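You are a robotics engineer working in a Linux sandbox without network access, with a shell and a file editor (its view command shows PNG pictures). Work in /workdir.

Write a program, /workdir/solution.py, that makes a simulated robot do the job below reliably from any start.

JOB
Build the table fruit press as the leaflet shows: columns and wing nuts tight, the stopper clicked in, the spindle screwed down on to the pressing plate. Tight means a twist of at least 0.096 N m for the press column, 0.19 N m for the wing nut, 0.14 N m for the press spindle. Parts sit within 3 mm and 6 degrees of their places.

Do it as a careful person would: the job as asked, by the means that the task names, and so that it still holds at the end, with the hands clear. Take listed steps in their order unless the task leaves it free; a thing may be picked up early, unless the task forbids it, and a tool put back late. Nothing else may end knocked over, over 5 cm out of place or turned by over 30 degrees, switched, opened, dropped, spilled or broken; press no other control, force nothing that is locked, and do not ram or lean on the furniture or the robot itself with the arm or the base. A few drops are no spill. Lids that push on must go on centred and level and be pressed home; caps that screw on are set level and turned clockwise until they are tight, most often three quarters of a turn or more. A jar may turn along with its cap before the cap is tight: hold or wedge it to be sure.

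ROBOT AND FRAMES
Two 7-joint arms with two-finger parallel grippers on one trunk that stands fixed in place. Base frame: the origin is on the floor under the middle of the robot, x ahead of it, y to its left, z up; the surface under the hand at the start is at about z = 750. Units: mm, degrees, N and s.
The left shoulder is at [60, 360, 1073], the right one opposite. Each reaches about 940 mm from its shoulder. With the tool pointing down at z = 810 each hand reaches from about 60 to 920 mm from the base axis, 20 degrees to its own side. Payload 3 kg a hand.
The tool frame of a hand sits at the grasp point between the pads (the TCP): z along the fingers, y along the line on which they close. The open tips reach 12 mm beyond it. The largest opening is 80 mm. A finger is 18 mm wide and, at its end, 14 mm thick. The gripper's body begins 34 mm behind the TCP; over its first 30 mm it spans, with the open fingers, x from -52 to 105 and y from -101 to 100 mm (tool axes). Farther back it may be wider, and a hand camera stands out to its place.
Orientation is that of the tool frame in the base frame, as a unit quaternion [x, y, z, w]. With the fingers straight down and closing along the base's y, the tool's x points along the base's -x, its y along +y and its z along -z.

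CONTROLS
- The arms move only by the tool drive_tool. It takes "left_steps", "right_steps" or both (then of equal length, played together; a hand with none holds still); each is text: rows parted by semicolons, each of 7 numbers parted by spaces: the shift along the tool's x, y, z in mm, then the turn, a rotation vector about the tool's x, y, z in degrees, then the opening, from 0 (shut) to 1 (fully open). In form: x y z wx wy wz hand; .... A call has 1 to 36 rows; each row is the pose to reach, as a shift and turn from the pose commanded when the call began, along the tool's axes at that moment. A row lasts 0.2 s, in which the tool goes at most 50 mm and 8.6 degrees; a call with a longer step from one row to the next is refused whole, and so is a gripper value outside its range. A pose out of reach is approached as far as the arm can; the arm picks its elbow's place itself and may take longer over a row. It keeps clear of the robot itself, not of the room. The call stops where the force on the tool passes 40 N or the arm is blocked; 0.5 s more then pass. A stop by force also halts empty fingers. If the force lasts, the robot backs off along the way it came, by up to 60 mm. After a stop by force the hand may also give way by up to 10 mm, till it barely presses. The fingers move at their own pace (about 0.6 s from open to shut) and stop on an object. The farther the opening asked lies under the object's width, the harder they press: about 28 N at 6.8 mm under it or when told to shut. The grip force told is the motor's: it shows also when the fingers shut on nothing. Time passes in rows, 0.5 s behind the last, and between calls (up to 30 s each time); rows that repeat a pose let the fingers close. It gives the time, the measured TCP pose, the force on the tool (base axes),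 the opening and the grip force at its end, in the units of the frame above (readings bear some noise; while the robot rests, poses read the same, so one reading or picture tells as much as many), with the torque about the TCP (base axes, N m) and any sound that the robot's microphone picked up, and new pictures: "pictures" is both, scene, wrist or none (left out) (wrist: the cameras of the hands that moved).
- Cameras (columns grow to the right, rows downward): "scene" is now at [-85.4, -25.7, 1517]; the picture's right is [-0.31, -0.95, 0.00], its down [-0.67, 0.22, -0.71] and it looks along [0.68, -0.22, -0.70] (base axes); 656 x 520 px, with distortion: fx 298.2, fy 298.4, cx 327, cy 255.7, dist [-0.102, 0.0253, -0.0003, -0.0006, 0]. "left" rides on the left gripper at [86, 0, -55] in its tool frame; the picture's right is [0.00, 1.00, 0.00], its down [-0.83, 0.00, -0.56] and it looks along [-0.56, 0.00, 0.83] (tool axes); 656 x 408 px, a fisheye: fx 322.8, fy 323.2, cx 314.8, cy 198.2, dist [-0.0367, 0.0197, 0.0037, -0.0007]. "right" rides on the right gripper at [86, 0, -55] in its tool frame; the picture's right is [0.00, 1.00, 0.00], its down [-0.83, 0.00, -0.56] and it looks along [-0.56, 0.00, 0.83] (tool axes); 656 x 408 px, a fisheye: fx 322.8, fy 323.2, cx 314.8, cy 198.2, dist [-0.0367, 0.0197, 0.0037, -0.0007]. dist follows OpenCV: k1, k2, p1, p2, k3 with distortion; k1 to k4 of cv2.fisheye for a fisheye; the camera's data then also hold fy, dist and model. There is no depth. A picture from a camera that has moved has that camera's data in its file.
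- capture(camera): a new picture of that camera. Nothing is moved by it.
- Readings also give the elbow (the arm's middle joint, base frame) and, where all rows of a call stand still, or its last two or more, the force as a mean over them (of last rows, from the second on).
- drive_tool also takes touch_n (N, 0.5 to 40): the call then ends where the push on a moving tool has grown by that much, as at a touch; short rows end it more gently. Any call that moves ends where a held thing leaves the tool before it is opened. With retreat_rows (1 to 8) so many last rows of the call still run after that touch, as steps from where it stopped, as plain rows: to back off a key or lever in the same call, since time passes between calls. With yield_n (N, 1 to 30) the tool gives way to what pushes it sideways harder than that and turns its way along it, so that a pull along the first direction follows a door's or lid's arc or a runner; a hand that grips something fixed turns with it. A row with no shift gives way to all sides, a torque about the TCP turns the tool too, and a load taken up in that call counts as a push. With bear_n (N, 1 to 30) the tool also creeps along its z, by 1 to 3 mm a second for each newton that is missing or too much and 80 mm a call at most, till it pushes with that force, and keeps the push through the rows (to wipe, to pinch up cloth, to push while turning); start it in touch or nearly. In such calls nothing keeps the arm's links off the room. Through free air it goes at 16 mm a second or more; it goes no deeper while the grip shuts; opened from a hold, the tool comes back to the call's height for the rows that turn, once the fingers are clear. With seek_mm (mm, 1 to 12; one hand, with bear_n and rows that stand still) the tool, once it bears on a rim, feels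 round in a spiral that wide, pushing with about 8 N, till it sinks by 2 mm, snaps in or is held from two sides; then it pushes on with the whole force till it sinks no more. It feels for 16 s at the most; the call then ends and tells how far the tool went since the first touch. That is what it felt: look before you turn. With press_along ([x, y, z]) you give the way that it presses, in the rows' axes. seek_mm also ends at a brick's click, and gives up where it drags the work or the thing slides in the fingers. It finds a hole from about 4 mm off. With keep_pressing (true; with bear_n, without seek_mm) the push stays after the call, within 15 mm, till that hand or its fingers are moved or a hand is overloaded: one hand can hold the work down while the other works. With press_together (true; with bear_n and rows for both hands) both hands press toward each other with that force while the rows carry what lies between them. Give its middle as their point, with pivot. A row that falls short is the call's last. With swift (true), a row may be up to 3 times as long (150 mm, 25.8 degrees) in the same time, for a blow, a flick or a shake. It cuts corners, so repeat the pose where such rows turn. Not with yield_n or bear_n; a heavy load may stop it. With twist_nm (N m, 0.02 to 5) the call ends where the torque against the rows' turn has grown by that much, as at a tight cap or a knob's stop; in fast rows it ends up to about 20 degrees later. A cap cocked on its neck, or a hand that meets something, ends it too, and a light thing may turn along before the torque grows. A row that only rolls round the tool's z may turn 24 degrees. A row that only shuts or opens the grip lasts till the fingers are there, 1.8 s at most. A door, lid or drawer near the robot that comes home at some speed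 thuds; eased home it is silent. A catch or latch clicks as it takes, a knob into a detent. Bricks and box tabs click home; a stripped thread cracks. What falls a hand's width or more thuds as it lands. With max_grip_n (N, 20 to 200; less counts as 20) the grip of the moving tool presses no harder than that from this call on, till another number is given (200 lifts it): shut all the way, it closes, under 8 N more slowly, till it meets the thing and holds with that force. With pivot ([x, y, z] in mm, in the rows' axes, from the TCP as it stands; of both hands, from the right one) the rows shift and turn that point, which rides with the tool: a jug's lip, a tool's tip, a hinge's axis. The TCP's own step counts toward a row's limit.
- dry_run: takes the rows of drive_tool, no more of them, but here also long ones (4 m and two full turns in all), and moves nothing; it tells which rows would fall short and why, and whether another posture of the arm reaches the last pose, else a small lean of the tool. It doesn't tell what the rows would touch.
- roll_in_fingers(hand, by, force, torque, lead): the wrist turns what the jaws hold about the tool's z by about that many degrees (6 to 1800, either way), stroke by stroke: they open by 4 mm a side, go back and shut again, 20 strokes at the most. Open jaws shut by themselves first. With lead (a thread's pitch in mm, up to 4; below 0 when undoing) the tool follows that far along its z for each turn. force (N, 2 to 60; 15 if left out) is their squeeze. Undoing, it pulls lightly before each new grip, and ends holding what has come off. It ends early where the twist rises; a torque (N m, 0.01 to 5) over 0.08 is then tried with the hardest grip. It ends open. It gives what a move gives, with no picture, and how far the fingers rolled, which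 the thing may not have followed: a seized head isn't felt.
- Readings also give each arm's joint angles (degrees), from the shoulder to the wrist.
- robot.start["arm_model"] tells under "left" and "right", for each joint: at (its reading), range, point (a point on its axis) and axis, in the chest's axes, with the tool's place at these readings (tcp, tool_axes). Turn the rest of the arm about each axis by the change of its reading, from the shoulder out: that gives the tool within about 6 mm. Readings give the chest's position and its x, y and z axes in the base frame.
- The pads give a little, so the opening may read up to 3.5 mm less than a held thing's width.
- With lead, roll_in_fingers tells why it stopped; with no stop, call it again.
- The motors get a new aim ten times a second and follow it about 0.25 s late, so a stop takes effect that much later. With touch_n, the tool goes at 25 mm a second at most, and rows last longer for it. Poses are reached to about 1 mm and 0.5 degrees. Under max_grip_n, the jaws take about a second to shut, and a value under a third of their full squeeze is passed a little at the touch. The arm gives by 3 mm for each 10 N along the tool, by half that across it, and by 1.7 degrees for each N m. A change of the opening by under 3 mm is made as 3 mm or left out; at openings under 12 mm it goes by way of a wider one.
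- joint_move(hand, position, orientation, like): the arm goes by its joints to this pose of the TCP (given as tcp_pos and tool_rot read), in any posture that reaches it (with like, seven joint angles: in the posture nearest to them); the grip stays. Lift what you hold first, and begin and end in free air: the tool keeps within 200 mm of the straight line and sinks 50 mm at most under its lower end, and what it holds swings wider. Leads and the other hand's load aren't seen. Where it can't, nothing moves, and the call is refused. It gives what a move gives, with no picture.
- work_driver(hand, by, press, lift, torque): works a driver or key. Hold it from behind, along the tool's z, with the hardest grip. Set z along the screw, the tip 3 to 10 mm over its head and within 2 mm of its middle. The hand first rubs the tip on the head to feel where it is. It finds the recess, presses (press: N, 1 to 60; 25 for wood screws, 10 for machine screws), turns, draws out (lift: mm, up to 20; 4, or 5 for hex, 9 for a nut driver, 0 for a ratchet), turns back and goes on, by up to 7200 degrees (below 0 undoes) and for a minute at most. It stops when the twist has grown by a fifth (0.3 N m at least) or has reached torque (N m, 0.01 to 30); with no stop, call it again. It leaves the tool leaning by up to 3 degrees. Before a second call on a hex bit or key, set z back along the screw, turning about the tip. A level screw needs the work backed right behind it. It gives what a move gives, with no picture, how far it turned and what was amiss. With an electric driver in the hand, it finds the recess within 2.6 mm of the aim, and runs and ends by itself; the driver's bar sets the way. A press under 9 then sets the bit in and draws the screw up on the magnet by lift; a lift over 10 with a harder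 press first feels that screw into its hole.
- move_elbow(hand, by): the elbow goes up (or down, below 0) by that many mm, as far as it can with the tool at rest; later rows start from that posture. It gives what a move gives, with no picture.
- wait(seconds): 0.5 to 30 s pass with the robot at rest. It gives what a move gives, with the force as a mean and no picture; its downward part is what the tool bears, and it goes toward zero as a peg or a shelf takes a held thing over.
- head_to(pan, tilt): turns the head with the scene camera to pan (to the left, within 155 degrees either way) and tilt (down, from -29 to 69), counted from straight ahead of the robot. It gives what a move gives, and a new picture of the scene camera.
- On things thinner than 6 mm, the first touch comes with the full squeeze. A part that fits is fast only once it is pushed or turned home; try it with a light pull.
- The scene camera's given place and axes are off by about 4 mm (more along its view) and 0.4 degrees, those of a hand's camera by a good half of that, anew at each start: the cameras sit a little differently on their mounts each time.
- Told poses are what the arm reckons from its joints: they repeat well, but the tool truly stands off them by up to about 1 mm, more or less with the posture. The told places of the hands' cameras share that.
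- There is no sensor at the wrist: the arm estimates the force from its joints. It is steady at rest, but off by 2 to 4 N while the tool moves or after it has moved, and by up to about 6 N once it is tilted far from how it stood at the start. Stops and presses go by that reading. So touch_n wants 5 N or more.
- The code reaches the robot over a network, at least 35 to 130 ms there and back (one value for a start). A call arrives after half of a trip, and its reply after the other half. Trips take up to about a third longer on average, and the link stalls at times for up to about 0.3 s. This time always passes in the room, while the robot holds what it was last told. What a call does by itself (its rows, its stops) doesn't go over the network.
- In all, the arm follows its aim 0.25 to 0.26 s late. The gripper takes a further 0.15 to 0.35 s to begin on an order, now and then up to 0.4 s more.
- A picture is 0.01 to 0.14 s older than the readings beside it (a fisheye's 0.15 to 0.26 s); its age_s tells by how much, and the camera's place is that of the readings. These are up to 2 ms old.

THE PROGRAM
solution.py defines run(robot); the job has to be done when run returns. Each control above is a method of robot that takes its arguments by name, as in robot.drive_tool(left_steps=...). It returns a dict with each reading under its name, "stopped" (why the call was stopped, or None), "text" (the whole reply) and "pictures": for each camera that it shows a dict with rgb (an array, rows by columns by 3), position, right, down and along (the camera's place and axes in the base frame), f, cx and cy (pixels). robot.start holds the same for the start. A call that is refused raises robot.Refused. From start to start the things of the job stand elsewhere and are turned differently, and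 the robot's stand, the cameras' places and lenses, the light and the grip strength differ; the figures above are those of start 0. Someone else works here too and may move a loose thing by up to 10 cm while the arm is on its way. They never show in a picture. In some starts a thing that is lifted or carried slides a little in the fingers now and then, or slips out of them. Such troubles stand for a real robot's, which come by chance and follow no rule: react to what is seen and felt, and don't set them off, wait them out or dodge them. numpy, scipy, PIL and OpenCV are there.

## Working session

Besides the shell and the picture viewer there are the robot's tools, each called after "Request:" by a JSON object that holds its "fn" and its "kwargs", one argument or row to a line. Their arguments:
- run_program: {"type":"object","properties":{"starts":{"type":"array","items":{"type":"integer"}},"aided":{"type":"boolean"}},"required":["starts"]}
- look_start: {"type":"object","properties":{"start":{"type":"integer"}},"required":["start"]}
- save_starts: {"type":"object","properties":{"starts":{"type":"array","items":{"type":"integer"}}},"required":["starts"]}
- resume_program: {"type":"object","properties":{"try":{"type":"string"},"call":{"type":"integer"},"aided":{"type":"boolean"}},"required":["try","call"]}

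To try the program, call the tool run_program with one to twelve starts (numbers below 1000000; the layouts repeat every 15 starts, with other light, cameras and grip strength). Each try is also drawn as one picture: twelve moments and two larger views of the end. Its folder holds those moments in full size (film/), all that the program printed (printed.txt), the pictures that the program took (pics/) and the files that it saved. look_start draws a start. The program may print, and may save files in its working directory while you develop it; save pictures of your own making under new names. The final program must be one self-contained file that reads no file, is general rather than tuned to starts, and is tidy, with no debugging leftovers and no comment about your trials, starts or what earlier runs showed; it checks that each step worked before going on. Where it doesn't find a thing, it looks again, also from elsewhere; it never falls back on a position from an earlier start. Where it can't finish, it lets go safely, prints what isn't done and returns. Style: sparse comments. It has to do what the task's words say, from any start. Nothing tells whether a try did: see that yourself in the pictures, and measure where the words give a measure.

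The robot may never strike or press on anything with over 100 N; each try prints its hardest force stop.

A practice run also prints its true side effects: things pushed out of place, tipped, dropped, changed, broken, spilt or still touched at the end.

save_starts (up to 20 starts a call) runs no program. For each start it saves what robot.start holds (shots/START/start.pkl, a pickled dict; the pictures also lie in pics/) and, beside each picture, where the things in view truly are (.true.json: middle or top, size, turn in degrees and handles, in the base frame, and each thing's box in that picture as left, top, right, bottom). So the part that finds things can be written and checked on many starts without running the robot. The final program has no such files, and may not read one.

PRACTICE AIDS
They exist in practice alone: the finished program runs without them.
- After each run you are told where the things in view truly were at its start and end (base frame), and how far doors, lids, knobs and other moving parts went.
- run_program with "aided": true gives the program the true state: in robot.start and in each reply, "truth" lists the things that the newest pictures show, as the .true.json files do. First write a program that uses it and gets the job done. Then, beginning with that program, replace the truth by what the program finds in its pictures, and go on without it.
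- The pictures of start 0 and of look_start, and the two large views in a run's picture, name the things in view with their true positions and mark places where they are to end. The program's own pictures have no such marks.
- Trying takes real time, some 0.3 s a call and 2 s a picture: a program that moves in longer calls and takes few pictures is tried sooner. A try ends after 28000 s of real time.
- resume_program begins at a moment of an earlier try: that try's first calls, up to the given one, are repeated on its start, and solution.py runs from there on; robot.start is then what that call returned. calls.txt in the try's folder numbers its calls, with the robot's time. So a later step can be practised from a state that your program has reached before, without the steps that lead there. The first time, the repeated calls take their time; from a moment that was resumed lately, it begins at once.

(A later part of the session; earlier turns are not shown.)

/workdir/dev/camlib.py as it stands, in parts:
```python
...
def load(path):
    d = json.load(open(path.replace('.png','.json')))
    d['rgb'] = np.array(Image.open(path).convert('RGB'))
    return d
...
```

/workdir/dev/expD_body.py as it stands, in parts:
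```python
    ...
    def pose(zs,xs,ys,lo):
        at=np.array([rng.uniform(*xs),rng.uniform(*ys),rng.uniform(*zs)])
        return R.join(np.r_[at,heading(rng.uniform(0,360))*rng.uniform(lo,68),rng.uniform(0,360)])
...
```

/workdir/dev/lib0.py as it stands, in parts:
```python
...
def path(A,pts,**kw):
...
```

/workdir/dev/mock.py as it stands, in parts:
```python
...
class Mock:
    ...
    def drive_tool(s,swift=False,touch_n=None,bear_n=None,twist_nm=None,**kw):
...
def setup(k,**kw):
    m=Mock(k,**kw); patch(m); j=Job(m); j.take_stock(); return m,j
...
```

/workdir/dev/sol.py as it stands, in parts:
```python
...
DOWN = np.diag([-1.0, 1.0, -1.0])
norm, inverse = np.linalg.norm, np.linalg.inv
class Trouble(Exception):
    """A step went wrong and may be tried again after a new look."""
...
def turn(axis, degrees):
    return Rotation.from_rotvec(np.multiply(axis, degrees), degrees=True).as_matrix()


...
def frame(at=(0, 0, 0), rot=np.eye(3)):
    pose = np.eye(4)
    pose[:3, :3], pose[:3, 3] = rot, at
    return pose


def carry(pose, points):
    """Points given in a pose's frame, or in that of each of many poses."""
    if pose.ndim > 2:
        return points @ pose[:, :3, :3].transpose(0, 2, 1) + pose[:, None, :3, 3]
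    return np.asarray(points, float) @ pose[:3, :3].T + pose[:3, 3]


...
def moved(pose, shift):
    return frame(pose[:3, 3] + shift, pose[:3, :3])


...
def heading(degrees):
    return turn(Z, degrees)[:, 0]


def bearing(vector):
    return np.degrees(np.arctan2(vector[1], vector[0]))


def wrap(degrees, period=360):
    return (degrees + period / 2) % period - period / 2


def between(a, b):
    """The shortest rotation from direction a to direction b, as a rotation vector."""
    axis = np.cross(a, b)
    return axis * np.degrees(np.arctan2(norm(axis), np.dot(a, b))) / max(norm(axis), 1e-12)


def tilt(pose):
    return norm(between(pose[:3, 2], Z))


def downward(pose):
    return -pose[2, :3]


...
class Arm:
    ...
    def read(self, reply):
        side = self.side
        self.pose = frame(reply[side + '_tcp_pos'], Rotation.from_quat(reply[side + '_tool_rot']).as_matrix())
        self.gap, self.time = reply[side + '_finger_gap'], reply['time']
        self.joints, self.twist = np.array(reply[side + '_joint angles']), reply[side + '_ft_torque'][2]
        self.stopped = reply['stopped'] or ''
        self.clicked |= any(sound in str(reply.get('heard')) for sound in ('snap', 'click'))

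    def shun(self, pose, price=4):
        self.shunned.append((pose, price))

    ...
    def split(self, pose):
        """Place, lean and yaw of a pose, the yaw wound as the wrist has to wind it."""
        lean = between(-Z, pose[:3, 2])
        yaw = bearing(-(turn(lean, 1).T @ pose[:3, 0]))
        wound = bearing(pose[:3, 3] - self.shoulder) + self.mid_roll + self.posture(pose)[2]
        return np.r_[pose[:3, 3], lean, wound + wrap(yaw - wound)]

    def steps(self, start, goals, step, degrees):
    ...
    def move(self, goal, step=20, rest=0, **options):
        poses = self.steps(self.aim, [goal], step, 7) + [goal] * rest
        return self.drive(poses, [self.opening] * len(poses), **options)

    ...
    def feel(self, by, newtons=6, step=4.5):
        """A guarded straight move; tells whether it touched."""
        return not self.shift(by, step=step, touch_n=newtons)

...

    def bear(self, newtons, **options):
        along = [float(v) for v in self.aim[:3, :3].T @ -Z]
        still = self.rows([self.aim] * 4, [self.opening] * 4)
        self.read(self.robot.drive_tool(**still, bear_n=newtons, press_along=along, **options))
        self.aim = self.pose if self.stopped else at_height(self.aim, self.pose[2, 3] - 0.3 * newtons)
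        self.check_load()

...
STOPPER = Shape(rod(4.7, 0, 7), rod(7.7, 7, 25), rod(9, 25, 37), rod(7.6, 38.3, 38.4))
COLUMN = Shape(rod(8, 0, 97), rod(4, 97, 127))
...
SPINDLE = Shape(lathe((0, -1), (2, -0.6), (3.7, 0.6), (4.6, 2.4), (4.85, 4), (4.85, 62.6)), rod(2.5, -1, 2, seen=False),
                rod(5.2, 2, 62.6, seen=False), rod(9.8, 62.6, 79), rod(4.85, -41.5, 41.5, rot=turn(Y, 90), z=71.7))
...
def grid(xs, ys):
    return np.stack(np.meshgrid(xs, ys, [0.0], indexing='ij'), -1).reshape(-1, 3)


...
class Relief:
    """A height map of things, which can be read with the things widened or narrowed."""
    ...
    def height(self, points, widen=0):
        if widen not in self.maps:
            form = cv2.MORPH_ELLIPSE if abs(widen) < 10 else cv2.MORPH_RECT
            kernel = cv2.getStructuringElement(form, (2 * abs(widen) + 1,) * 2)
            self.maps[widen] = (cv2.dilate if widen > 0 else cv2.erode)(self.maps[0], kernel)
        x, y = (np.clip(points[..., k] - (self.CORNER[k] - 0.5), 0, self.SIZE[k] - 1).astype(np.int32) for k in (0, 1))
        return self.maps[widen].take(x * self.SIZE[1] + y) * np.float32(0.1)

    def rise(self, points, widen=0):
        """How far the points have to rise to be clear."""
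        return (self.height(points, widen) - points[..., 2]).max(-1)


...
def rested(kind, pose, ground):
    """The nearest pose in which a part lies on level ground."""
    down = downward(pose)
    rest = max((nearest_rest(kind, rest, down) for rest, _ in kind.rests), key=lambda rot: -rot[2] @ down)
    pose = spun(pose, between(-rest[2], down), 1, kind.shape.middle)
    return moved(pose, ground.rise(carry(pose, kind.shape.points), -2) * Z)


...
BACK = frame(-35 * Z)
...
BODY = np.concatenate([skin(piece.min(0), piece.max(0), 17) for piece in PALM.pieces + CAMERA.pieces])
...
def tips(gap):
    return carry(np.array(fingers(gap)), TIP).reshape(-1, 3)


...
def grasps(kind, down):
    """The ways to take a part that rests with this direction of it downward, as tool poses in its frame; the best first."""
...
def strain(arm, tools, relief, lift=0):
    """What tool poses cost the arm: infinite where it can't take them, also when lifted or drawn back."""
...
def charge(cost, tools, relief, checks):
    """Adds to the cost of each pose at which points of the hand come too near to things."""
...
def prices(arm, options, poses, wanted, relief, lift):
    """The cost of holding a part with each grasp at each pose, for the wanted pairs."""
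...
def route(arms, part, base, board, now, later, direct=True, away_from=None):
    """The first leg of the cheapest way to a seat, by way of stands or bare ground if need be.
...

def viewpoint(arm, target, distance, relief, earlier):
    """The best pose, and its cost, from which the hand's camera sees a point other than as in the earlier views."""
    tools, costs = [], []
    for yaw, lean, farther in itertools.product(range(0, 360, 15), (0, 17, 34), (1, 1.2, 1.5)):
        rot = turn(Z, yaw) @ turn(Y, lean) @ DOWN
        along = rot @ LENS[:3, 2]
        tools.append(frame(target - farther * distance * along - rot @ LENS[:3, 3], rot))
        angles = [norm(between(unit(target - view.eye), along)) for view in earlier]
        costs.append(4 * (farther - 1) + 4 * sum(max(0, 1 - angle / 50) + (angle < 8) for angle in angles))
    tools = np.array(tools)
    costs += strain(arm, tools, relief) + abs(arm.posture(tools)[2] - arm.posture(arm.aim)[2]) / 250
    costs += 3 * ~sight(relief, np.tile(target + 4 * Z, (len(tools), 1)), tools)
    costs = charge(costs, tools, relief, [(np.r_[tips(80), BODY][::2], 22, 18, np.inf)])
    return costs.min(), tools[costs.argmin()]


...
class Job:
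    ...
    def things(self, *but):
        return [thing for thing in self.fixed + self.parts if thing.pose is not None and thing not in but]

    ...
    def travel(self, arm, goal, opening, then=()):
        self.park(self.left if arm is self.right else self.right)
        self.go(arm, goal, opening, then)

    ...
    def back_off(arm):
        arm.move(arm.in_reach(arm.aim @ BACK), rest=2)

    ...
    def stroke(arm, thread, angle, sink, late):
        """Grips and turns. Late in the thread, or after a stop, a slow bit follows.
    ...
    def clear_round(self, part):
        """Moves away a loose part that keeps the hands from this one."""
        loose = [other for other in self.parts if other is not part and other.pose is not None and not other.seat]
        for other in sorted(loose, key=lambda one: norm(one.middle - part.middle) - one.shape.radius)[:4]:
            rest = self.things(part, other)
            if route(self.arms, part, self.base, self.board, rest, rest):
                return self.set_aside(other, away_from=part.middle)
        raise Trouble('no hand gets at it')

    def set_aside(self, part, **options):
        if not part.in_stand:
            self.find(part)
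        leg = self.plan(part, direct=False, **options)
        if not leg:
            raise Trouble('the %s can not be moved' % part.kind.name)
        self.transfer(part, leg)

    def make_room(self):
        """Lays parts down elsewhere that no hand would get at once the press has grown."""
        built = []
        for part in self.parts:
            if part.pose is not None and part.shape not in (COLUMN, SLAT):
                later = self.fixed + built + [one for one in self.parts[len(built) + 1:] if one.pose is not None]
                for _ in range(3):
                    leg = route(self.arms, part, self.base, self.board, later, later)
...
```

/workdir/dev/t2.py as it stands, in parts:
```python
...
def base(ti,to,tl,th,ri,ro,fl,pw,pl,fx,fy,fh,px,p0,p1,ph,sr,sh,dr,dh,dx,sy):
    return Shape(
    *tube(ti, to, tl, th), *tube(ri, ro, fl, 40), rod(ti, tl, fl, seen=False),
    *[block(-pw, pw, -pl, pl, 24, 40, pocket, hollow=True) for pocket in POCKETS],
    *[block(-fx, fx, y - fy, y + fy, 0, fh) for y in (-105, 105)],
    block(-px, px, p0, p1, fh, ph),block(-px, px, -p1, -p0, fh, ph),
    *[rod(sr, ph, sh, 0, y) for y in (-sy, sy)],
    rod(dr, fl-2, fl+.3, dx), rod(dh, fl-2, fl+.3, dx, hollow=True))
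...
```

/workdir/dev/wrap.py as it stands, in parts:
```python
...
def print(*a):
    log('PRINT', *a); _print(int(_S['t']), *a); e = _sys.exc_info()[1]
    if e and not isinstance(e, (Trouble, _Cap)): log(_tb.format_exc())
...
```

```bash
cd /workdir; cat dev/wrap.py; cat mk.sh build.sh; cat dev/mkres.py; cat /tmp/exp.py; cat dev/ed.py; cat dev/lg.sh; cat dev/t49.py
```

```text
# ======================= development wrapper (not part of the final program)
import sys as _sys, resource as _rs, pickle as _pk, time as _tm, traceback as _tb
np.set_printoptions(suppress=True, precision=1, linewidth=200)
_LOG = open('log.txt', 'w', buffering=1); _EV = []; _S = dict(n=0, t=0, t0=_tm.time(), truth=None)
_NAMES = {id(v): k for k, v in list(globals().items()) if isinstance(v, Shape)}
def log(*a): _LOG.write('%4d %6.1f ' % (_S['n'], _S['t']) + ' '.join(str(x) for x in a) + '\n')
_print = print
def print(*a):
    log('PRINT', *a); _print(int(_S['t']), *a); e = _sys.exc_info()[1]
    if e and not isinstance(e, (Trouble, _Cap)): log(_tb.format_exc())
class _Cap(BaseException): pass
class _Proxy:
    def __init__(s, r): s.r, s.start, s.Refused = r, r.start, r.Refused
    def __getattr__(s, name):
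        def call(**kw):
            if _S['t'] > CAP: raise _Cap()
            who = [f.name for f in _tb.extract_stack()[:-1] if f.name not in ('drive', 'move', 'shift', 'w', '<module>')][-2:]
            try: r = getattr(s.r, name)(**kw)
            except s.Refused as e: _S['n'] += 1; log('  REFUSED', name, who, e, str(kw)[:600]); raise
            _S['n'] += 1; _S['t'] = r.get('time', _S['t'])
            side = 'left' if 'left_steps' in kw or 'left' in (kw.get('hand'), kw.get('camera')) else 'right'
            if name == 'capture': _S['truth'] = r.get('truth'); log('  .capture', side)
            elif name == 'dry_run': log('  .dry', side, r['text'][:230])
            else:
                q = frame(r[side + '_tcp_pos'], Rotation.from_quat(r[side + '_tool_rot']).as_matrix()); a = _S['job'].arms[side == 'left']
                sp = a.split(q); rows = kw.get(side + '_steps', '').count(';') + 1
                log('  .%s %s/%s n%d' % (side[0], *who, rows), sp[:3], 'L%.0f Y%.0f' % (norm(sp[3:6]), sp[6]), 'g%.1f' % r[side + '_finger_gap'], 'F', np.array(r[side + '_ft_force']).round(), 'T%.2f' % r[side + '_ft_torque'][2],
                    'q', [int(x) for x in r[side + '_joint angles']], (r['stopped'] or '')[:110], r.get('heard') or '', r.get('fingers rolled') or '')
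                more = [l for l in r['text'].split('\n') if not l.startswith(('time', 'left', 'right', 'chest', 'head', 'stopped', 'heard', 'stops so far'))]
                if more and not r['stopped']: log('  TEXT', ' / '.join(more)[:200])
            return r
        return call
def _pp(p): return 'None' if p is None else '%s t%.1f y%.0f' % (p[:3, 3], tilt(p), bearing(p[:3, 0]))
def _true(shape, pose):
    nm = _NAMES[id(shape)].lower(); c = carry(pose, shape.middle)
    ts = [t for t in _S['truth'] or [] if nm in t['name'] and norm(t['centre'] - c) < 150]
    if not ts: return ''
    t = min(ts, key=lambda t: norm(t['centre'] - c)); return '| est-true %s tilt %s' % (c - t['centre'], t['tilt'])
def _ev(tag, shape, views, things, p0, p1, score):
    _EV.append(dict(tag=tag, n=_S['n'], shape=_NAMES[id(shape)], views=[(getattr(v, 'n', 0), getattr(v, 'side', 'scene'), v.pose, v.gap) for v in views],
                    things=[(_NAMES[id(t.shape)], t.pose) for t in things], p0=p0, p1=p1, score=score))
    log('EV%d' % (len(_EV) - 1), tag, _NAMES[id(shape)], '%.2f' % score, _pp(p1), '' if p0 is None or p1 is None else 'd%s r%s' % ((p1 - p0)[:3, 3], rotvec(p1[:3, :3] @ p0[:3, :3].T)), '' if p1 is None else _true(shape, p1))
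def _caller(): return [f.name for f in _tb.extract_stack() if f.name != 'w'][-2]
_view, _slid, _locate, _fit, _agree, _still, _insp = Arm.view, slid, locate, fit, agreement, View.still_shows, Job.inspect
def w(s): v = _view(s); v.n, v.side = _S['n'], s.side; return v
Arm.view = w
def w(shape, pose, pads, view, price): r = _slid(shape, pose, pads, view, price); _ev('see_load', shape, [view], [], pose, r, price); return r
slid = w
def w(s, t, o): r = _still(s, t, o); log('still', r); return r
View.still_shows = w
def w(s, part, views):
    p0 = part.pose; _S['ag'] = []; r = _insp(s, part, views); _ev('inspect', part.shape, views, s.things(part), p0, part.pose, max(_S['ag'], default=0)); return r
Job.inspect = w
def w(kind, views, things, *a): r = _locate(kind, views, things, *a); _ev(_caller(), kind.shape, views, things, None, r[1], r[0]); return r
locate = w
def w(shape, pose, views, things, *a, **k):
    r = _fit(shape, pose, views, things, *a, **k); c = _caller()
    if c not in ('inspect', 'settle', '<listcomp>'): _ev('fit:' + c, shape, views, things, pose, r, 0)
    return r
fit = w
def w(*a):
    r = _agree(*a); c = _caller()
    if c == 'measure_base': log('agreement %.2f' % r)
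    _S.setdefault('ag', []).append(r)
    return r
agreement = w
def _trace(name):
    f = getattr(Job, name)
    def w(s, *a, **k):
        log('>', name, *[x.kind.name for x in (a[0][:1] if name == 'mount' else a) if isinstance(x, Part)]); r = f(s, *a, **k)
        if name == 'plan' and r:
            a, b = [r.arm.split(p @ r.grasp.pose) for p in (r.source, r.goal.host.pose @ r.goal.local)]
            log('LEG %s c%.1f %s %s L%.0f Y%.0f -> %s%s L%.0f Y%.0f grip%s w%.1f short%s' % (r.arm.side, r.cost, 'R' if r.grasp.rough else '', a[:3], norm(a[3:6]), a[6], 'seat' if r.goal.host is s.base else 'stand' if r.goal.depth else 'spot', b[:3], norm(b[3:6]), b[6], r.grasp.pose[:3, 3], r.grasp.width, r.grasp.short))
        if name in ('enter', 'confirm'): log('<', name, r, '' if name != 'enter' else 'left %.1f' % s.left_to_go(*a))
        if name == 'take_stock': log('lens', [(x.lens[:3, 3], rotvec(x.lens[:3, :3])) for x in s.arms])
        if name in ('advance', 'take_stock'): _pk.dump(_EV, open('events.pkl', 'wb')); log('real', int(_tm.time() - _S['t0']), 'cpu', int(_tm.process_time()), 'MB', _rs.getrusage(0).ru_maxrss // 1024)
        return r
    setattr(Job, name, w)
for _n in 'take_stock make_room mount advance find plan pick put enter confirm screw screw_on click_in clear_round set_aside lay_down review'.split(): _trace(_n)
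_init = Job.__init__
def w(s, r): _S['job'] = s; _init(s, r)
Job.__init__ = w
def stage(job, part):
    ready = []
    def step(part):
        if not part.in_stand: job.find(part)
        leg = job.plan(part)
        if not leg or leg.goal.host is job.base: ready.append(1)
        else: job.transfer(part, leg)
    for _ in range(6):
        if not ready: job.attempt(step, part)
_run = run
def run(robot):
    try: (script or _run)(_Proxy(robot))
    except _Cap: print('time cap')
    except Exception: log(_tb.format_exc()); print(_tb.format_exc()[-500:])
    _pk.dump(_EV, open('events.pkl', 'wb'))
CAP, script = 1700, None
#!/bin/sh
# usage: mk.sh [script]  -> solution.py with the dev wrapper
cd /workdir; sh build.sh; cat dev/sol.py dev/wrap.py dev/lay.py $1 > solution.py; python3 -c "import solution"; rm -f log.txt
#!/bin/sh
cd /workdir; cat src/[0-9]*.py > dev/sol.py
"""mkres.py RUN EV > script: the job's state at that event, for resume_program"""
from ev import *
run,k=sys.argv[1],int(sys.argv[2]); e,shape,views,things=unpack(run,k); st=pickle.load(open('/workdir/shots/%d/start.pkl'%(int(run.split('start')[1])%15),'rb'))
lens={}
for i,x in enumerate(events(run)[:k+1]):
    for n,side,pose,gap in x['views'][:1]:
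        if side!='scene' and x['tag'] in('close_in','find','inspect'): lens[side]=(i,)
for side,(i,) in list(lens.items()):
    v=unpack(run,i)[2][0]; lens[side]=(inverse(v.told)@v.pose).tolist()
print('_T=',[(n,p.tolist()) for n,p in e['things']]); print('_P=',(e['shape'],e['p1'].tolist())); print('_L=',lens)
print('_M=',json.loads(json.dumps(st['arm_model'],default=lambda a:a.tolist())))
print('''
def restore(robot):
    robot.start=dict(robot.start,arm_model=_M); j=Job(robot); kinds={v.shape:v for v in KINDS.values()}
    T=[(globals()[n],np.array(p)) for n,p in _T+[_P]]
    j.fixed=[Thing(s,p) for s,p in T if s not in kinds]; j.base,j.board,j.leaflet=j.fixed[:3]
    j.parts=[Part(kinds[s],p) for s,p in T if s in kinds]
    for p in j.parts: p.seat=j.seat_under(p); p.done=bool(p.seat); p.in_stand=False
    for a in j.arms: a.lens=np.array(_L.get(a.side,np.eye(4)))
    return j,j.parts[-1]
''')
def script(robot):
    j,part=restore(robot)
    for k in range(4):
        j.find(part); leg=j.plan(part); arm=leg.arm
        if leg.goal.host is j.base: break
        if k==3: j.attempt(lambda p:j.transfer(p,leg),part); break
        j.attempt(lambda p:(j.pick(p,leg),arm.view(),print(arm.gap),j.lay_down(arm)),part)
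    j.find(part)
import re
def sub(f, old, new, count=1):
    s=open(f).read(); assert s.count(old)>=1, (f, old[:60]); assert count==0 or s.count(old)==count, (f, s.count(old), old[:60])
    open(f,'w').write(s.replace(old,new))
def between(f, a, b, new):
    s=open(f).read(); i=s.index(a); j=s.index(b,i+1) if b else len(s)
    open(f,'w').write(s[:i]+new+s[j:])
M,S,V,W,P,J=['/workdir/src/%s.py'%n for n in ('10_motion','20_shapes','30_vision','35_world','40_plan','50_job')]
#!/bin/sh
# lg.sh RUN from to  (call numbers)
awk -v a=${2:-0} -v b=${3:-99999} '$1>=a && $1<=b' runs/$1/log.txt | grep -v "\.capture\|every row is in reach\|stops so far" | sed 's/stopped in row \([0-9]*\) ([a-z]* hand): the /STOP\1 /; s/force on the tool changed by as much as was asked.*/touch/; s/torque grew by the amount asked.*/twist/; s/  */ /g; s/\[ /[/g; s/\. / /g; s/\.\]/]/g; s/-0 /0 /g' | cut -c1-${W:-170}
"""Monte Carlo of landing poses: t48.py SEED N"""
from mock import *
import collections
def land(part,at,relief,rng):
    sh=part.shape; pts=sh.points[::len(sh.points)//300+1]; com=sh.middle if sh not in (PLATE,SPINDLE,NUT) else {PLATE:np.array([0,0,29.]),SPINDLE:np.array([0,0,57.]),NUT:np.array([0,0,7.5])}[sh]
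    rot=Rotation.random(random_state=rng.integers(1<<30)).as_matrix()
    if sh in (HOOP,PLATE,BAR): rot=turn(rng.normal(0,12,3),1)@turn(Z,rng.uniform(0,360))
    pose=frame(at-rot@com,rot); pose=moved(pose,relief.rise(carry(pose,pts))*Z)
    for s in np.r_[np.full(60,1.),np.geomspace(1,.1,40)]:
        ch=rng.normal(0,1,(120,6))*[1.5,1.5,0,3,3,3]*s; ch[0]=0; c=carry(pose,com)
        rise=relief.rise(displaced(carry(pose,pts),ch,c)); b=(rise+.12*norm(ch[:,:2],axis=1)).argmin(); ch[b,2]=rise[b]
        pose=frame(c)@nudge(ch[b])@frame(-c)@pose
    return pose
if __name__=='__main__':
    rng=np.random.default_rng(int(sys.argv[1])); out=[]; cache={}
    for it in range(int(sys.argv[2])):
        k=rng.integers(15)
        if k not in cache: m,j=setup(k,verbose=False); cache[k]=(j,[(p.pose,p.in_stand) for p in j.parts])
        j,P0=cache[k]; name=rng.choice(list(KINDS)+['slat','slat','column','spindle']); i=rng.choice([n for n,p in enumerate(j.parts) if p.kind.name==name])
        for p,(q,s) in zip(j.parts,P0): p.pose,p.seat,p.done,p.in_stand=q,None,False,s
        for p in j.parts[:i+1]:
            g=places(p.kind,j.base,p.kind.seats,[o for o in j.parts if o.done]); g=g[rng.integers(len(g))]
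            if p is j.parts[i]: break
            p.pose,p.seat,p.done=moved(j.base.pose@g.local,-p.kind.travel*Z),g,True
        part=p; way=(j.base.pose@g.local)[:3,3]-part.middle; at=part.middle+min(1,rng.exponential(35)/norm(way))*way+rng.normal(0,32,3)
        part.pose=land(part,at,Relief(j.things(part)),rng); part.in_stand=False; now=j.things(part); t=time.time()
        if part.middle[2]<700: res='floor'
        else:
            leg=route(j.arms,part,j.base,j.board,now,now); res='ok' if leg else 'stuck'
            if not leg:
                loose=[o for o in j.parts if o is not part and not o.seat]
                for o in sorted(loose,key=lambda one:norm(one.middle-part.middle)-one.shape.radius)[:4]:
                    rest=j.things(part,o)
                    if route(j.arms,part,j.base,j.board,rest,rest):
                        n2=j.things(o); res='clear' if route(j.arms,o,j.base,j.board,n2,n2,False,part.middle) else 'stuck2'; break
                if res!='clear':
                    rest=[o for o in now if o not in loose]
                    if route(j.arms,part,j.base,j.board,rest,rest): res+='-loose'
        print(it,k,name,res,(part.middle-j.base.pose[:3,3]).round(),'t%.0f'%tilt(part.pose),'%.0fs'%(time.time()-t),flush=True)
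        out.append((k,res,i,[(p.pose,p.done) for p in j.parts])); pickle.dump(out,open('/tmp/mc%s.pkl'%sys.argv[1],'wb'))
```

```bash
cd /workdir; cat dev/mock.py; ls runs | tail -14
```

```text
"""Kinematic stand-in for the robot with perfect sight: checks logic, row limits and collisions."""
from dl import *
import pickle, traceback, random
class Refused(Exception): pass
def depth(points,thing):
    p=carry(inverse(thing.pose),points); s=thing.shape
    p=p[((p>s.points.min(0)-1)&(p<s.points.max(0)+1)).all(1)]
    if not len(p): return -9
    return -((s.planes[...,:3]@p.T+s.planes[...,3:]).max(1)).min()
def grounded(p,g):
    r=rested(p.kind,p.pose,g)
    if norm(rotvec(r[:3,:3]@p.pose[:3,:3].T))<6 and abs(r[2,3]-p.pose[2,3])<3: return r
    rise=g.rise(carry(p.pose,p.shape.points),-2); return moved(p.pose,rise*Z) if abs(rise)<2.5 else p.pose
class Mock:
    Refused=Refused
    def __init__(s,k,world=None,verbose=True,drops=0):
        s.start=pickle.load(open('/workdir/shots/%d/start.pkl'%k,'rb')); s.t=0; s.n=0; s.v=verbose; s.pics=0; s.drops=drops
        w=world or pickle.load(open('/workdir/dev/world%d.pkl'%k,'rb'))
        s.T=[Thing(sh,p) for sh,(n,p) in zip((BASE,BOARD,LABEL,TABLE,LEAFLET),w)]+[Part(KINDS[n],p) for n,p in w[5:]]
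        for p in s.T[5:]: p.turned=0; p.pose=grounded(p,Relief(s.T[:5]))
        s.A={d:dict(pose=frame(s.start[d+'_tcp_pos'],Rotation.from_quat(s.start[d+'_tool_rot']).as_matrix()),gap=79.9,held=None,q=np.array(s.start[d+'_joint angles'])) for d in('left','right')}
        s.model={d:Arm(s,d) for d in s.A}; s.hits={}
    def reply(s,stopped=None,**kw):
        r=dict(stopped=stopped,text='',time=s.t,**kw); s.n+=1
        for d,a in s.A.items():
            r[d+'_tcp_pos']=a['pose'][:3,3]; r[d+'_tool_rot']=Rotation.from_matrix(a['pose'][:3,:3]).as_quat(); r[d+'_finger_gap']=a['gap']; r[d+'_joint angles']=a['q']
            h=a['held']; r[d+'_ft_force']=[0,0,0]; r[d+'_ft_torque']=[0,0,.5 if h and h.kind.thread and h.turned>h.kind.thread.degrees else 0]
        return r
    def capture(s,camera):
        p=dict(s.start['pictures'][camera]); c=s.A[camera]['pose']@LENS; s.pics+=1
        p.update(position=c[:3,3],right=c[:3,0],down=c[:3,1],along=c[:3,2]); return dict(pictures={camera:p})
    def dry_run(s,**kw): return dict(text='every row is in reach')
    def joint_move(s,hand,position,**kw):
        s.t+=5; s.A[hand]['pose']=upright(position,0); s.A[hand]['q']=np.array(kw['like']); print('   (joint move)',hand,'LOADED' if s.A[hand]['held'] else '',[f.name for f in traceback.extract_stack() if f.filename.endswith('sol.py')][-4:-1]); return s.reply()
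    def hole(s,p,pose):
        for host,hs in ((s.T[0],p.kind.seats),(s.T[1],p.kind.stands)):
            for l,d in hs:
                g=host.pose@l
                if norm((g-pose)[:2,3])<2 and tilt(pose)<8 and (pose-g)[2,3]<d+1: return g,host
        return None,None
    def drive_tool(s,swift=False,touch_n=None,bear_n=None,twist_nm=None,**kw):
        d='left' if 'left_steps' in kw else 'right'; a=s.A[d]; rows=[np.array(r.split(),float) for r in kw[d+'_steps'].split(';')]
        assert 1<=len(rows)<=36
        s.t+=.6; p0=a['pose']; prev=np.zeros(7); stop=None; heard=None
        for r in rows:
            dr=rotvec(turn(prev[3:6],1).T@turn(r[3:6],1)); lim=25.8 if swift else 24 if norm(dr[:2])<1e-3 else 8.6
            if norm(r[:3]-prev[:3])>(150 if swift else 50) or norm(dr)>lim: raise Refused('row too long %s %s'%(r-prev,dr))
            prev=r
        if rows[-1][6]==0 and abs(np.array(rows)[:,:6]).max()<1e-3: rows=rows[-2:]
        if bear_n: s.t+=2; return s.reply(heard='snap' if bear_n>20 else None)
        for r in rows:
            s.t+=.2; goal=p0@nudge(r[:6]); start=a['pose']; rel=inverse(start)@goal; ch=np.r_[rel[:3,3],rotvec(rel[:3,:3])]
            o=r[6]*80; h=a['held']
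            if h and o>a['gap']+1:
                g,host=s.hole(h,h.pose)
                if g is None:
                    rest=max((nearest_rest(h.kind,rs,downward(h.pose)) for rs,_ in h.kind.rests),key=lambda m:-m[2]@downward(h.pose))
                    rot=turn(between(h.pose[:3,:3]@-rest[2],-Z),1)@h.pose[:3,:3]; h.pose=frame(h.middle-rot@h.shape.middle,rot)
                    h.pose=moved(h.pose,Relief(s.T[:5]).rise(carry(h.pose,h.shape.points))*Z)
                elif not h.kind.thread or host is s.T[1]: h.pose=at_height(h.pose,g[2,3])
                a['held']=h=None
            if o==0 and not h and a['gap']>1:
                line=carry(start,np.outer(np.arange(-40,40,.5),Y)[:,None]+np.array([[x,0,z] for x in np.linspace(-8,8,9) for z in np.linspace(-5,11,9)]))
                line=line[abs(np.arange(-40,40,.5))<a['gap']/2]
                for p in s.T[5:]:
                    if norm(p.middle-start[:3,3])<p.shape.radius+20:
                        ins=[i for i,l in enumerate(line) if depth(l,p)>0]
                        if ins: a['held']=h=p; a['hold']=inverse(start)@p.pose; a['gap']=(ins[-1]-ins[0]+1)*.5-.5
            if not h: a['gap']=o
            n=int(max(1,norm(ch[:3])/(.3 if touch_n else 12),norm(ch[3:])/6))
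            for i in range(1,n+1):
                pose=start@nudge(ch*i/n)
                g,host=s.hole(h,h.pose) if h else (None,None)
                if h and h.kind.thread and host is s.T[0] and twist_nm:
                    th=h.kind.thread
                    if h.turned>th.degrees: stop='the torque grew'; break
                    h.turned+=ch[5]/n; h.pose=at_height(pose@a['hold'],g[2,3]-th.travel*h.turned/th.degrees)
                elif h:
                    new=pose@a['hold']
                    if touch_n and (new[2,3]<g[2,3] if g is not None else max(depth(carry(new,h.shape.points),t) for t in (s.T[1],s.T[3]))>.3): stop='touch on the row'; break
                    h.pose=new
                elif touch_n and max(depth(carry(pose,tips(a['gap'])),t) for t in s.T)>.3: stop='touch on the row'; break
                a['pose']=pose
                if touch_n and i<n: continue
                far,bend,roll,_=s.model[d].posture(pose)
                if far>722: s.hit('reach',int(far),1)
                a['q'],balls=list(s.model[d].follow(a['q'],[pose]*2))[-1]; lo,hi=s.model[d].model['range'].T
                for k in range(7):
                    if not lo[k]<a['q'][k]<hi[k]: s.hit('joint',k+1,max(lo[k]-a['q'][k],a['q'][k]-hi[k]))
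                if pose[2,2]>-.99:
                    for t in s.T:
                        if t is not h: s.hit('arm+5',t.kind.name if isinstance(t,Part) else 'fixed%d'%s.T.index(t),5+(GIRTH-norm(balls[:,None]-carry(t.pose,t.shape.points[::2]),axis=2).min(1)).max())
                pts=carry(pose,np.r_[tips(a['gap']),BODY])
                for t in s.T:
                    if t is h or norm(t.middle-pose[:3,3])>t.shape.radius+220: continue
                    nm=t.kind.name if isinstance(t,Part) else 'fixed%d'%s.T.index(t)
                    s.hit('hand',nm,depth(pts,t))
                    if h and g is None: s.hit(h.kind.name,nm,depth(carry(h.pose,h.shape.points),t)-.5)
            if stop: break
            if h and swift and not twist_nm and s.drops and random.random()<s.drops:
                rot=turn(Z,random.uniform(0,360))@random.choice(h.kind.rests)[0]; h.pose=frame(h.middle-rot@h.shape.middle,rot)
                h.pose=moved(h.pose,Relief([t for t in s.T if t is not h]).rise(carry(h.pose,h.shape.points))*Z); a['held']=None; a['gap']=0
                print('   (dropped at',h.middle,')'); stop='the held thing left the tool'; break
        return s.reply(stop)
    def hit(s,a,b,dp):
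        if dp>.4 and s.hits.get((a,b),-9)<s.n-3: s.hits[a,b]=s.n; print('   HIT',a,b,'%.1f'%dp,'call',s.n,[f.name for f in traceback.extract_stack() if f.filename.endswith('sol.py')][-4:])
def patch(m):
    def true(shape,pose):
        p=min((t for t in m.T if t.shape is shape),key=lambda t:norm(t.middle-carry(pose,shape.middle))).pose.copy()
        if shape in (STOPPER,COLUMN,PLATE): p=spun(p,Z,bearing((inverse(p)@pose)[:3,0]))
        elif shape in (SLAT,HOOP,BAR,NUT,SPINDLE) and (inverse(p)@pose)[0,0]<0: p=spun(p,Z,180)
        return p
    def locate_(kind,views,things,near=None,hints=(),reach=160):
        c=[t for t in m.T[5:] if t.kind is kind and all(norm(t.middle-o.middle)>9 for o in things if o.shape is t.shape) and (near is None or norm(t.middle-near)<reach)]
        return (.5,min(c,key=lambda t:0 if near is None else norm(t.middle-near)).pose.copy()) if c else (0,None)
    sol.fit=lambda shape,pose,*a,**k:true(shape,pose); sol.slid=lambda shape,pose,*a:pose; sol.View.still_shows=lambda *a:True
    sol.slide=lambda shape,poses,*a:true(shape,poses[0]); sol.agreement=lambda *a:.5; sol.find_fingers=lambda v:0
    sol.locate=locate_; sol.View.explain=lambda *a:0
_plan=Job.plan; _sh=[0]
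def plan(s,part,**kw):
    t=time.time(); leg=_plan(s,part,**kw); m=vars(s.robot).get('r',s.robot)
    if leg and m.v:
        a,b=[leg.arm.split(p@leg.grasp.pose) for p in (leg.source,leg.goal.host.pose@leg.goal.local)]
        print('%4d %-7s %s c%.1f %s %s lean%2.0f yaw%4.0f -> %s%s lean%2.0f yaw%4.0f grip%s o%d %.1fs'%(m.t,part.kind.name,leg.arm.side[0],leg.cost,'R' if leg.grasp.rough else ' ',a[:3].astype(int),norm(a[3:6]),a[6],'seat' if leg.goal.host is s.base else 'stand' if leg.goal.depth else 'spot',b[:3].astype(int),norm(b[3:6]),b[6],leg.grasp.pose[:3,3].round(),leg.grasp.opening-leg.grasp.width,time.time()-t))
    if sum(len(a.shunned) for a in s.arms)>_sh[0]: _sh[0]=sum(len(a.shunned) for a in s.arms); print('   (shunned %d)'%_sh[0])
    if not leg: qprint('NO LEG',part.kind.name,str(part.middle))
    return leg
Job.plan=plan
def setup(k,**kw):
    m=Mock(k,**kw); patch(m); j=Job(m); j.take_stock(); return m,j
_pr=print; _last=[None]
def qprint(*a):
    if a not in _last[-2:] or 'built' in a[0]: _pr(*a)
    e=sys.exc_info()[1]
    if e and not isinstance(e,Trouble): traceback.print_exc()
    _last.append(a)
sol.print=qprint
if __name__=='__main__':
    for k in map(int,sys.argv[1:]):
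        m=Mock(k); patch(m); _sh[0]=0; t=time.time(); print('== layout',k); sol.run(m); print('sim',int(m.t),'calls',m.n,'pics',m.pics,'cpu',int(time.time()-t),'MB',__import__('resource').getrusage(0).ru_maxrss//1024)
024_start200
025_start200
026_start300
026_start301
026_start302
026_start303
026_start304
026_start305
026_start307
026_start309
026_start311
026_start312
026_start313
026_start314
```

```bash
cd /workdir; cat > /tmp/ed.py <<'EOF'
import sys; sys.path.insert(0,'/workdir/dev')
from ed import *
sub(P,'''def viewpoint(''','''def draw_out(arms, part, things):
    """How shut fingers on top of a part can slide it to where a hand gets at it: the arm and its two poses, or None."""
    relief, own, points = Relief(things), Relief([part]), carry(part.pose, part.shape.points[::3])
    shifts = []
    for angle, far in itertools.product(range(0, 360, 15), (15, 25, 40, 60, 90, 130)):
        shift = far * heading(bearing(part.pose[:3, 2]) + angle)
        rises = relief.rise(points + np.linspace(0, 1, 14)[:, None, None] * shift, -1)
        rolls = part.shape in (COLUMN, STOPPER, SPINDLE) and tilt(part.pose) > 45 and abs(wrap(angle, 180)) > 30
        if rises.max() < max(rises[0], 0) + 2 and relief.height(points + shift, -30).all():
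            shifts.append((far / 60 + 3 * rolls + abs(rises[-1] - rises[0]) / 5, shift))
    if not shifts:
        return None
    costs, shifts = map(np.array, zip(*shifts))
    options, ends = grasps(part.kind, tuple(downward(part.pose).round(3))), np.array([moved(part.pose, s) for s in shifts])
    costs += np.min([prices(arm, options, ends, True, relief, 30) + [[option.cost] for option in options] for arm in arms], (0, 1))
    tops = part.middle + grid(*[np.arange(-8, 9)] * 2)
    tops[:, 2] = own.height(tops, -1)
    top, tools = tops[np.argmax(tops[:, 2] - 0.3 * norm((tops - part.middle)[:, :2], axis=1))], []
    for yaw, lean, way in itertools.product(range(0, 360, 15), (0, 12, 24, 36), (X, -X, Y, -Y)):
        rot = turn(Z, yaw) @ DOWN @ turn(way, lean)
        tools.append(frame(top - rot @ (np.sign(-rot[2].round(3)) * (9, 14, 12)), rot))
    tools, found = np.array(tools), [(np.inf, None)]
    checks = [(tips(0), 2, 1, np.inf), (BODY, 9, 5, np.inf), (carry(BACK, BODY), 9, 5, np.inf), (BODY[::3], 18, 12, 0.6)]
    for index, arm in itertools.product(np.argsort(costs)[:15], arms):
        total = np.full(len(tools), costs[index])
        for share in np.linspace(0, 1, 5):
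            way = frame(share * shifts[index]) @ tools
            total = charge(total + strain(arm, way, relief) / 5, way, relief, checks)
        found.append((total.min(), (arm, tools[total.argmin()], moved(tools[total.argmin()], shifts[index]))))
    return min(found, key=lambda one: one[0])[1]


def viewpoint(''')
sub(J,'''        """Moves away a loose part that keeps the hands from this one."""''','''        """Moves away a loose part that keeps the hands from this one, or else slides this one out."""''')
sub(J,'''                return self.set_aside(other, away_from=part.middle)
        raise Trouble('no hand gets at it')
''','''                return self.set_aside(other, away_from=part.middle)
        self.drag(part)

    def drag(self, part):
        way = draw_out(self.arms, part, self.things(part))
        if not way:
            raise Trouble('no hand gets at it')
        arm, start, end = way
        self.travel(arm, start @ BACK, 0, [start, end])
        arm.shun(start)
        arm.move(moved(start, 8 * Z))
        arm.feel(-14 * Z, step=2.5)
        arm.bear(6, end[:3, 3] - start[:3, 3])
        arm.aim = arm.pose
        arm.shift(8 * Z)
        self.back_off(arm)
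        part.hints, part.pose = [part.pose], moved(part.pose, (end - start)[:3, 3])
''')
sub(M,'''    def bear(self, newtons, **options):
        along = [float(v) for v in self.aim[:3, :3].T @ -Z]
        still = self.rows([self.aim] * 4, [self.opening] * 4)
        self.read(self.robot.drive_tool(**still, bear_n=newtons, press_along=along, **options))
''','''    def bear(self, newtons, stroke=None, **options):
        """Presses down, standing still or along a level stroke."""
        along, poses = [float(v) for v in self.aim[:3, :3].T @ -Z], [self.aim] * 4
        if stroke is not None:
            poses += self.steps(self.aim, [moved(self.aim, stroke)], 5, 7)
        rows = self.rows(poses, [self.opening] * len(poses))
        self.read(self.robot.drive_tool(**rows, bear_n=newtons, press_along=along, **options))
''')
EOF
python3 /tmp/ed.py; sh build.sh
cat > dev/t50.py <<'EOF'
"""stuck cases of the Monte Carlo: can they be dragged?"""
from mock import *
out=pickle.load(open('/tmp/mc3.pkl','rb')); cache={}; a,b=int(sys.argv[1]),int(sys.argv[2])
for it,(k,res,i,st) in enumerate(out):
    if not res.startswith('stuck') or it%b!=a: continue
    if k not in cache: cache[k]=setup(k,verbose=False)[1]
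    j=cache[k]
    for p,(q,d) in zip(j.parts,st): p.pose,p.done,p.seat=q,d,d or None
    part=j.parts[i]; t=time.time(); now=j.things(part); way=draw_out(j.arms,part,now); t=time.time()-t
    s='%d L%d %s %s %s t%.0f y%.0f'%(it,k,part.kind.name,res,(part.middle-j.base.pose[:3,3]).round(),tilt(part.pose),bearing(part.pose[:3,2]))
    if way:
        sh=(way[2]-way[1])[:3,3]; part.pose=moved(part.pose,sh); leg=route(j.arms,part,j.base,j.board,now,now)
        print(s,'->',way[0].side,sh.round(),'lean %.0f'%norm(way[0].split(way[1])[3:6]),'route',leg and round(leg.cost,1),'%.0fs'%t,flush=True)
    else: print(s,'NONE %.0fs'%t,flush=True)
EOF
cd dev; (timeout 550 python3 t50.py 0 2 > /tmp/o0.txt 2>&1 &) ; timeout 550 python3 t50.py 1 2 > /tmp/o1.txt 2>&1; sleep 20; cat /tmp/o0.txt /tmp/o1.txt
```

```text
0 L12 column stuck [ -20. -133.   21.] t78 y120 -> left [  0. -25.   0.] lean 12 route 7.4 2s
12 L8 slat stuck-loose [-35. 267.  22.] t90 y45 NONE 1s
18 L3 slat stuck-loose [ 19. 274.   4.] t90 y-63 -> left [ 70. 109.   0.] lean 36 route 12.3 2s
22 L5 slat stuck [ 15. 311.   4.] t90 y95 -> left [-11. 130.   0.] lean 36 route 11.1 2s
56 L14 nut stuck [ -41. -155.    8.] t90 y-33 -> right [-90.   4.   0.] lean 24 route 13.2 3s
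122 L11 slat stuck [-40. 427.  -8.] t90 y-2 -> left [ 1. 25.  0.] lean 0 route 12.8 2s
128 L11 stopper stuck [ -73. -425.   -4.] t86 y156 -> right [ 23. -32.   0.] lean 0 route 6.9 2s
144 L10 column stuck [-51. -86.  23.] t77 y-49 -> left [-38.  13.   0.] lean 36 route 13.5 1s
156 L12 stopper stuck [206.   1.  -4.] t86 y114 NONE 2s
180 L1 slat stuck [-40. 136.  12.] t90 y18 NONE 2s
184 L5 bar stuck [117.  49.  20.] t17 y32 NONE 1s
1 L11 slat stuck [-20. 129.  25.] t70 y-104 NONE 1s
13 L12 slat stuck-loose [-49. 161.  20.] t100 y-90 NONE 1s
25 L0 stopper stuck [-78. -77.   8.] t86 y17 -> right [-39.   9.   0.] lean 0 route 10.3 3s
27 L10 column stuck [  10. -146.    9.] t90 y176 -> right [-36. -17.   0.] lean 24 route 10.7 2s
41 L12 slat stuck [ -4. 282.  11.] t90 y86 NONE 2s
51 L8 slat stuck [-76. 150.   9.] t96 y151 -> left [-15.   4.   0.] lean 0 route 13.7 1s
Traceback (most recent call last):
  File "/workdir/dev/t50.py", line 9, in <module>
    part=j.parts[i]; t=time.time(); now=j.things(part); way=draw_out(j.arms,part,now); t=time.time()-t
                                                            ~~~~~~~~^^^^^^^^^^^^^^^^^
  File "/workdir/dev/sol.py", line 1327, in draw_out
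    costs += np.min([prices(arm, options, ends, True, relief, 30) + [[option.cost] for option in options] for arm in arms], (0, 1))
                     ~~~~~~^^^^^^^^^^^^^^^^^^^^^^^^^^^^^^^^^^^^^^
  File "/workdir/dev/sol.py", line 1173, in prices
    wanted = wanted & (hands[:, :3, 2] @ -poses[:, 2, :3].T > np.cos(np.radians(MOST_LEAN)))
                       ~~~~~^^^^^^^^^^
IndexError: too many indices for array: array is 1-dimensional, but 3 were indexed
```

```bash
cd /workdir; cat > /tmp/ed.py <<'EOF'
import sys; sys.path.insert(0,'/workdir/dev')
from ed import *
between(P,'def draw_out(','def viewpoint(','''def slides(arms, part, relief):
    """The shifts by which a part can slide to where a hand gets at it, each with its cost; the best first."""
    points, lying = carry(part.pose, part.shape.points[::3]), rested(part.kind, part.pose, relief)
    options, found, ends = grasps(part.kind, tuple(downward(lying).round(3))), [], []
    for angle, far in itertools.product(range(0, 360, 15), (15, 25, 40, 60, 90, 130)):
        shift = far * heading(bearing(part.pose[:3, 2]) + angle)
        rises = relief.rise(points + np.linspace(0, 1, 14)[:, None, None] * shift, -1)
        end = carry(moved(lying, shift), part.shape.points[::3])
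        rolls = part.shape in (COLUMN, STOPPER, SPINDLE) and tilt(part.pose) > 45 and abs(wrap(angle, 180)) > 30
        if rises.max() < max(rises[0], 0) + 2 and relief.height(end, -30).all():
            found.append((far / 60 + 3 * rolls + 2 * (np.ptp(relief.height(end)) > 1), shift))
            ends.append(moved(lying, shift + relief.rise(end, -1) * Z))
    if not found or not options:
        return []
    tables = np.array([prices(arm, options, np.array(ends), True, relief, 30) for arm in arms])
    grips = (tables + [[option.cost] for option in options]).min((0, 1))
    return sorted(((cost + grip, shift) for (cost, shift), grip in zip(found, grips) if grip < np.inf), key=lambda one: one[0])


def draw_out(arms, part, relief):
    """How shut fingers on top of a part can slide it into the open: the arm and its two poses, or None."""
    tops, tools, found = part.middle + grid(*[np.arange(-24, 25, 2)] * 2), [], [(np.inf, None)]
    tops[:, 2] = Relief([part]).height(tops, -1)
    top = tops[np.argmax(tops[:, 2] - 0.5 * norm((tops - part.middle)[:, :2], axis=1))]
    for yaw, lean, way in itertools.product(range(0, 360, 15), (0, 12, 24, 36, 48), (X, -X, Y, -Y)):
        rot = turn(Z, yaw) @ DOWN @ turn(way, lean)
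        tools.append(frame(top - rot @ (np.sign(-rot[2].round(3)) * (9, 14, 12)), rot))
    checks = [(tips(0), 1, 0.5, np.inf), (BODY, 9, 5, np.inf), (carry(BACK, BODY), 9, 5, np.inf), (BODY[::3], 18, 12, 0.6)]
    for (cost, shift), arm in itertools.product(slides(arms, part, relief)[:25], arms):
        for share in np.linspace(0, 1, 5):
            way = frame(share * shift) @ tools
            cost = charge(cost + strain(arm, way, relief) / 5, way, relief, checks)
        found.append((cost.min(), (arm, tools[cost.argmin()], way[cost.argmin()])))
    return min(found, key=lambda one: one[0])[1]


''')
sub(J,'draw_out(self.arms, part, self.things(part))','draw_out(self.arms, part, Relief(self.things(part)))')
sub('/workdir/dev/t50.py','draw_out(j.arms,part,now)','draw_out(j.arms,part,Relief(now))')
sub('/workdir/dev/t50.py',"part.pose=moved(part.pose,sh);","part.pose=rested(part.kind,moved(part.pose,sh),Relief(now));")
sub('/workdir/dev/t50.py',"""    else: print(s,'NONE %.0fs'%t,flush=True)""","""    else:
        few=[o for o in now if o.shape is not part.shape or o.done]; w2=draw_out(j.arms,part,Relief(few))
        print(s,'NONE %.0fs'%t,'slides',len(slides(j.arms,part,Relief(now))),'without like ones:',bool(w2),bool(route(j.arms,part,j.base,j.board,few,few)),flush=True)""")
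EOF
python3 /tmp/ed.py; sh build.sh
cd dev; (timeout 550 python3 t50.py 0 2 > /tmp/o0.txt 2>&1 &) ; timeout 550 python3 t50.py 1 2 > /tmp/o1.txt 2>&1; sleep 20; cat /tmp/o0.txt /tmp/o1.txt
```

```text
0 L12 column stuck [ -20. -133.   21.] t78 y120 -> left [  0. -25.   0.] lean 12 route 8.5 3s
12 L8 slat stuck-loose [-35. 267.  22.] t90 y45 NONE 1s slides 1 without like ones: True True
18 L3 slat stuck-loose [ 19. 274.   4.] t90 y-63 -> left [ 76. -49.   0.] lean 36 route 15.6 3s
22 L5 slat stuck [ 15. 311.   4.] t90 y95 -> left [-11. 130.   0.] lean 36 route 11.1 2s
56 L14 nut stuck [ -41. -155.    8.] t90 y-33 -> right [-28. -86.   0.] lean 24 route 11.5 3s
122 L11 slat stuck [-40. 427.  -8.] t90 y-2 -> left [ 1. 25.  0.] lean 0 route 12.8 2s
128 L11 stopper stuck [ -73. -425.   -4.] t86 y156 -> right [ 23. -32.   0.] lean 0 route 6.9 3s
144 L10 column stuck [-51. -86.  23.] t77 y-49 -> left [-38.  13.   0.] lean 36 route 14.1 1s
156 L12 stopper stuck [206.   1.  -4.] t86 y114 NONE 1s slides 2 without like ones: False False
180 L1 slat stuck [-40. 136.  12.] t90 y18 NONE 2s slides 15 without like ones: True False
184 L5 bar stuck [117.  49.  20.] t17 y32 NONE 1s slides 0 without like ones: False False
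186 L13 nut stuck2-loose [ 154. -142.    8.] t90 y-173 -> right [-60.  -7.   0.] lean 12 route 14.4 2s
194 L13 spindle stuck [ 180. -162.   40.] t180 y152 -> right [-40.  -2.   0.] lean 12 route 25.7 3s
200 L8 nut stuck [ -93. -431.   -4.] t90 y18 -> right [  8. -13.   0.] lean 0 route 12.1 2s
206 L11 nut stuck [-161. -141.   -5.] t122 y78 NONE 2s slides 0 without like ones: False False
248 L1 column stuck [  90. -142.    8.] t90 y-176 -> right [14. -7.  0.] lean 12 route 14.5 2s
252 L7 nut stuck [-101. -217.    8.] t90 y101 -> right [-15.   1.   0.] lean 0 route 11.9 3s
1 L11 slat stuck [-20. 129.  25.] t70 y-104 NONE 1s slides 1 without like ones: False False
13 L12 slat stuck-loose [-49. 161.  20.] t100 y-90 NONE 1s slides 1 without like ones: True True
25 L0 stopper stuck [-78. -77.   8.] t86 y17 -> right [-39.   9.   0.] lean 0 route 10.3 5s
27 L10 column stuck [  10. -146.    9.] t90 y176 -> right [-36. -17.   0.] lean 24 route 10.7 2s
41 L12 slat stuck [ -4. 282.  11.] t90 y86 -> left [29. 85.  0.] lean 48 route 4.2 2s
51 L8 slat stuck [-76. 150.   9.] t96 y151 -> left [-15.   4.   0.] lean 0 route 13.7 1s
53 L2 slat stuck [-58. 260.  29.] t90 y6 NONE 1s slides 5 without like ones: True False
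65 L13 column stuck [  17. -145.    8.] t90 y176 -> right [-54. -26.   0.] lean 0 route 9.1 1s
89 L11 column stuck [ -18. -145.    8.] t90 y-3 -> right [-30. -27.   0.] lean 12 route 14.4 1s
103 L10 slat stuck [  3. 357.  12.] t90 y82 -> left [25.  3.  0.] lean 24 route 4.2 3s
105 L3 slat stuck [-13. 158.   4.] t90 y7 NONE 1s slides 6 without like ones: False False
109 L10 bar stuck [100.  22.  79.] t67 y-23 -> right [ 20. -16.   0.] lean 0 route None 2s
121 L8 slat stuck [-44. 161.  12.] t90 y20 -> left [25.  2.  0.] lean 48 route 8.3 1s
135 L13 slat stuck [ 11. 211.   4.] t90 y-82 -> left [11. 89.  0.] lean 36 route 17.2 2s
153 L11 column stuck [  45. -141.    8.] t90 y5 -> right [ 36. -17.   0.] lean 24 route 9.6 2s
163 L7 column stuck [  51. -168.    8.] t90 y55 -> right [-69. -57.   0.] lean 12 route 12.9 1s
169 L10 slat stuck-loose [-48. 173.  22.] t88 y70 NONE 1s slides 6 without like ones: True True
185 L3 slat stuck [-41. 150.   4.] t90 y-180 NONE 1s slides 2 without like ones: True False
187 L1 slat stuck [-92.  91.   8.] t90 y-51 -> right [-12.  -9.   0.] lean 36 route 20.2 0s
199 L13 slat stuck [-155.  326.   -8.] t90 y-89 NONE 0s slides 0 without like ones: False False
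209 L11 column stuck [  28. -135.   21.] t78 y93 -> right [  3. -60.   0.] lean 0 route 13.1 2s
223 L5 slat stuck-loose [-16. 214.  29.] t90 y171 NONE 1s slides 2 without like ones: True True
243 L3 slat stuck [-117.  301.    4.] t90 y82 -> right [-11.  89.   0.] lean 36 route 8.5 1s
253 L13 spindle stuck [ 203. -107.    3.] t75 y-175 -> right [  12. -129.    0.] lean 36 route 10.0 2s
255 L1 bar stuck [ 93. -19.  19.] t54 y-5 NONE 1s slides 5 without like ones: False False
```

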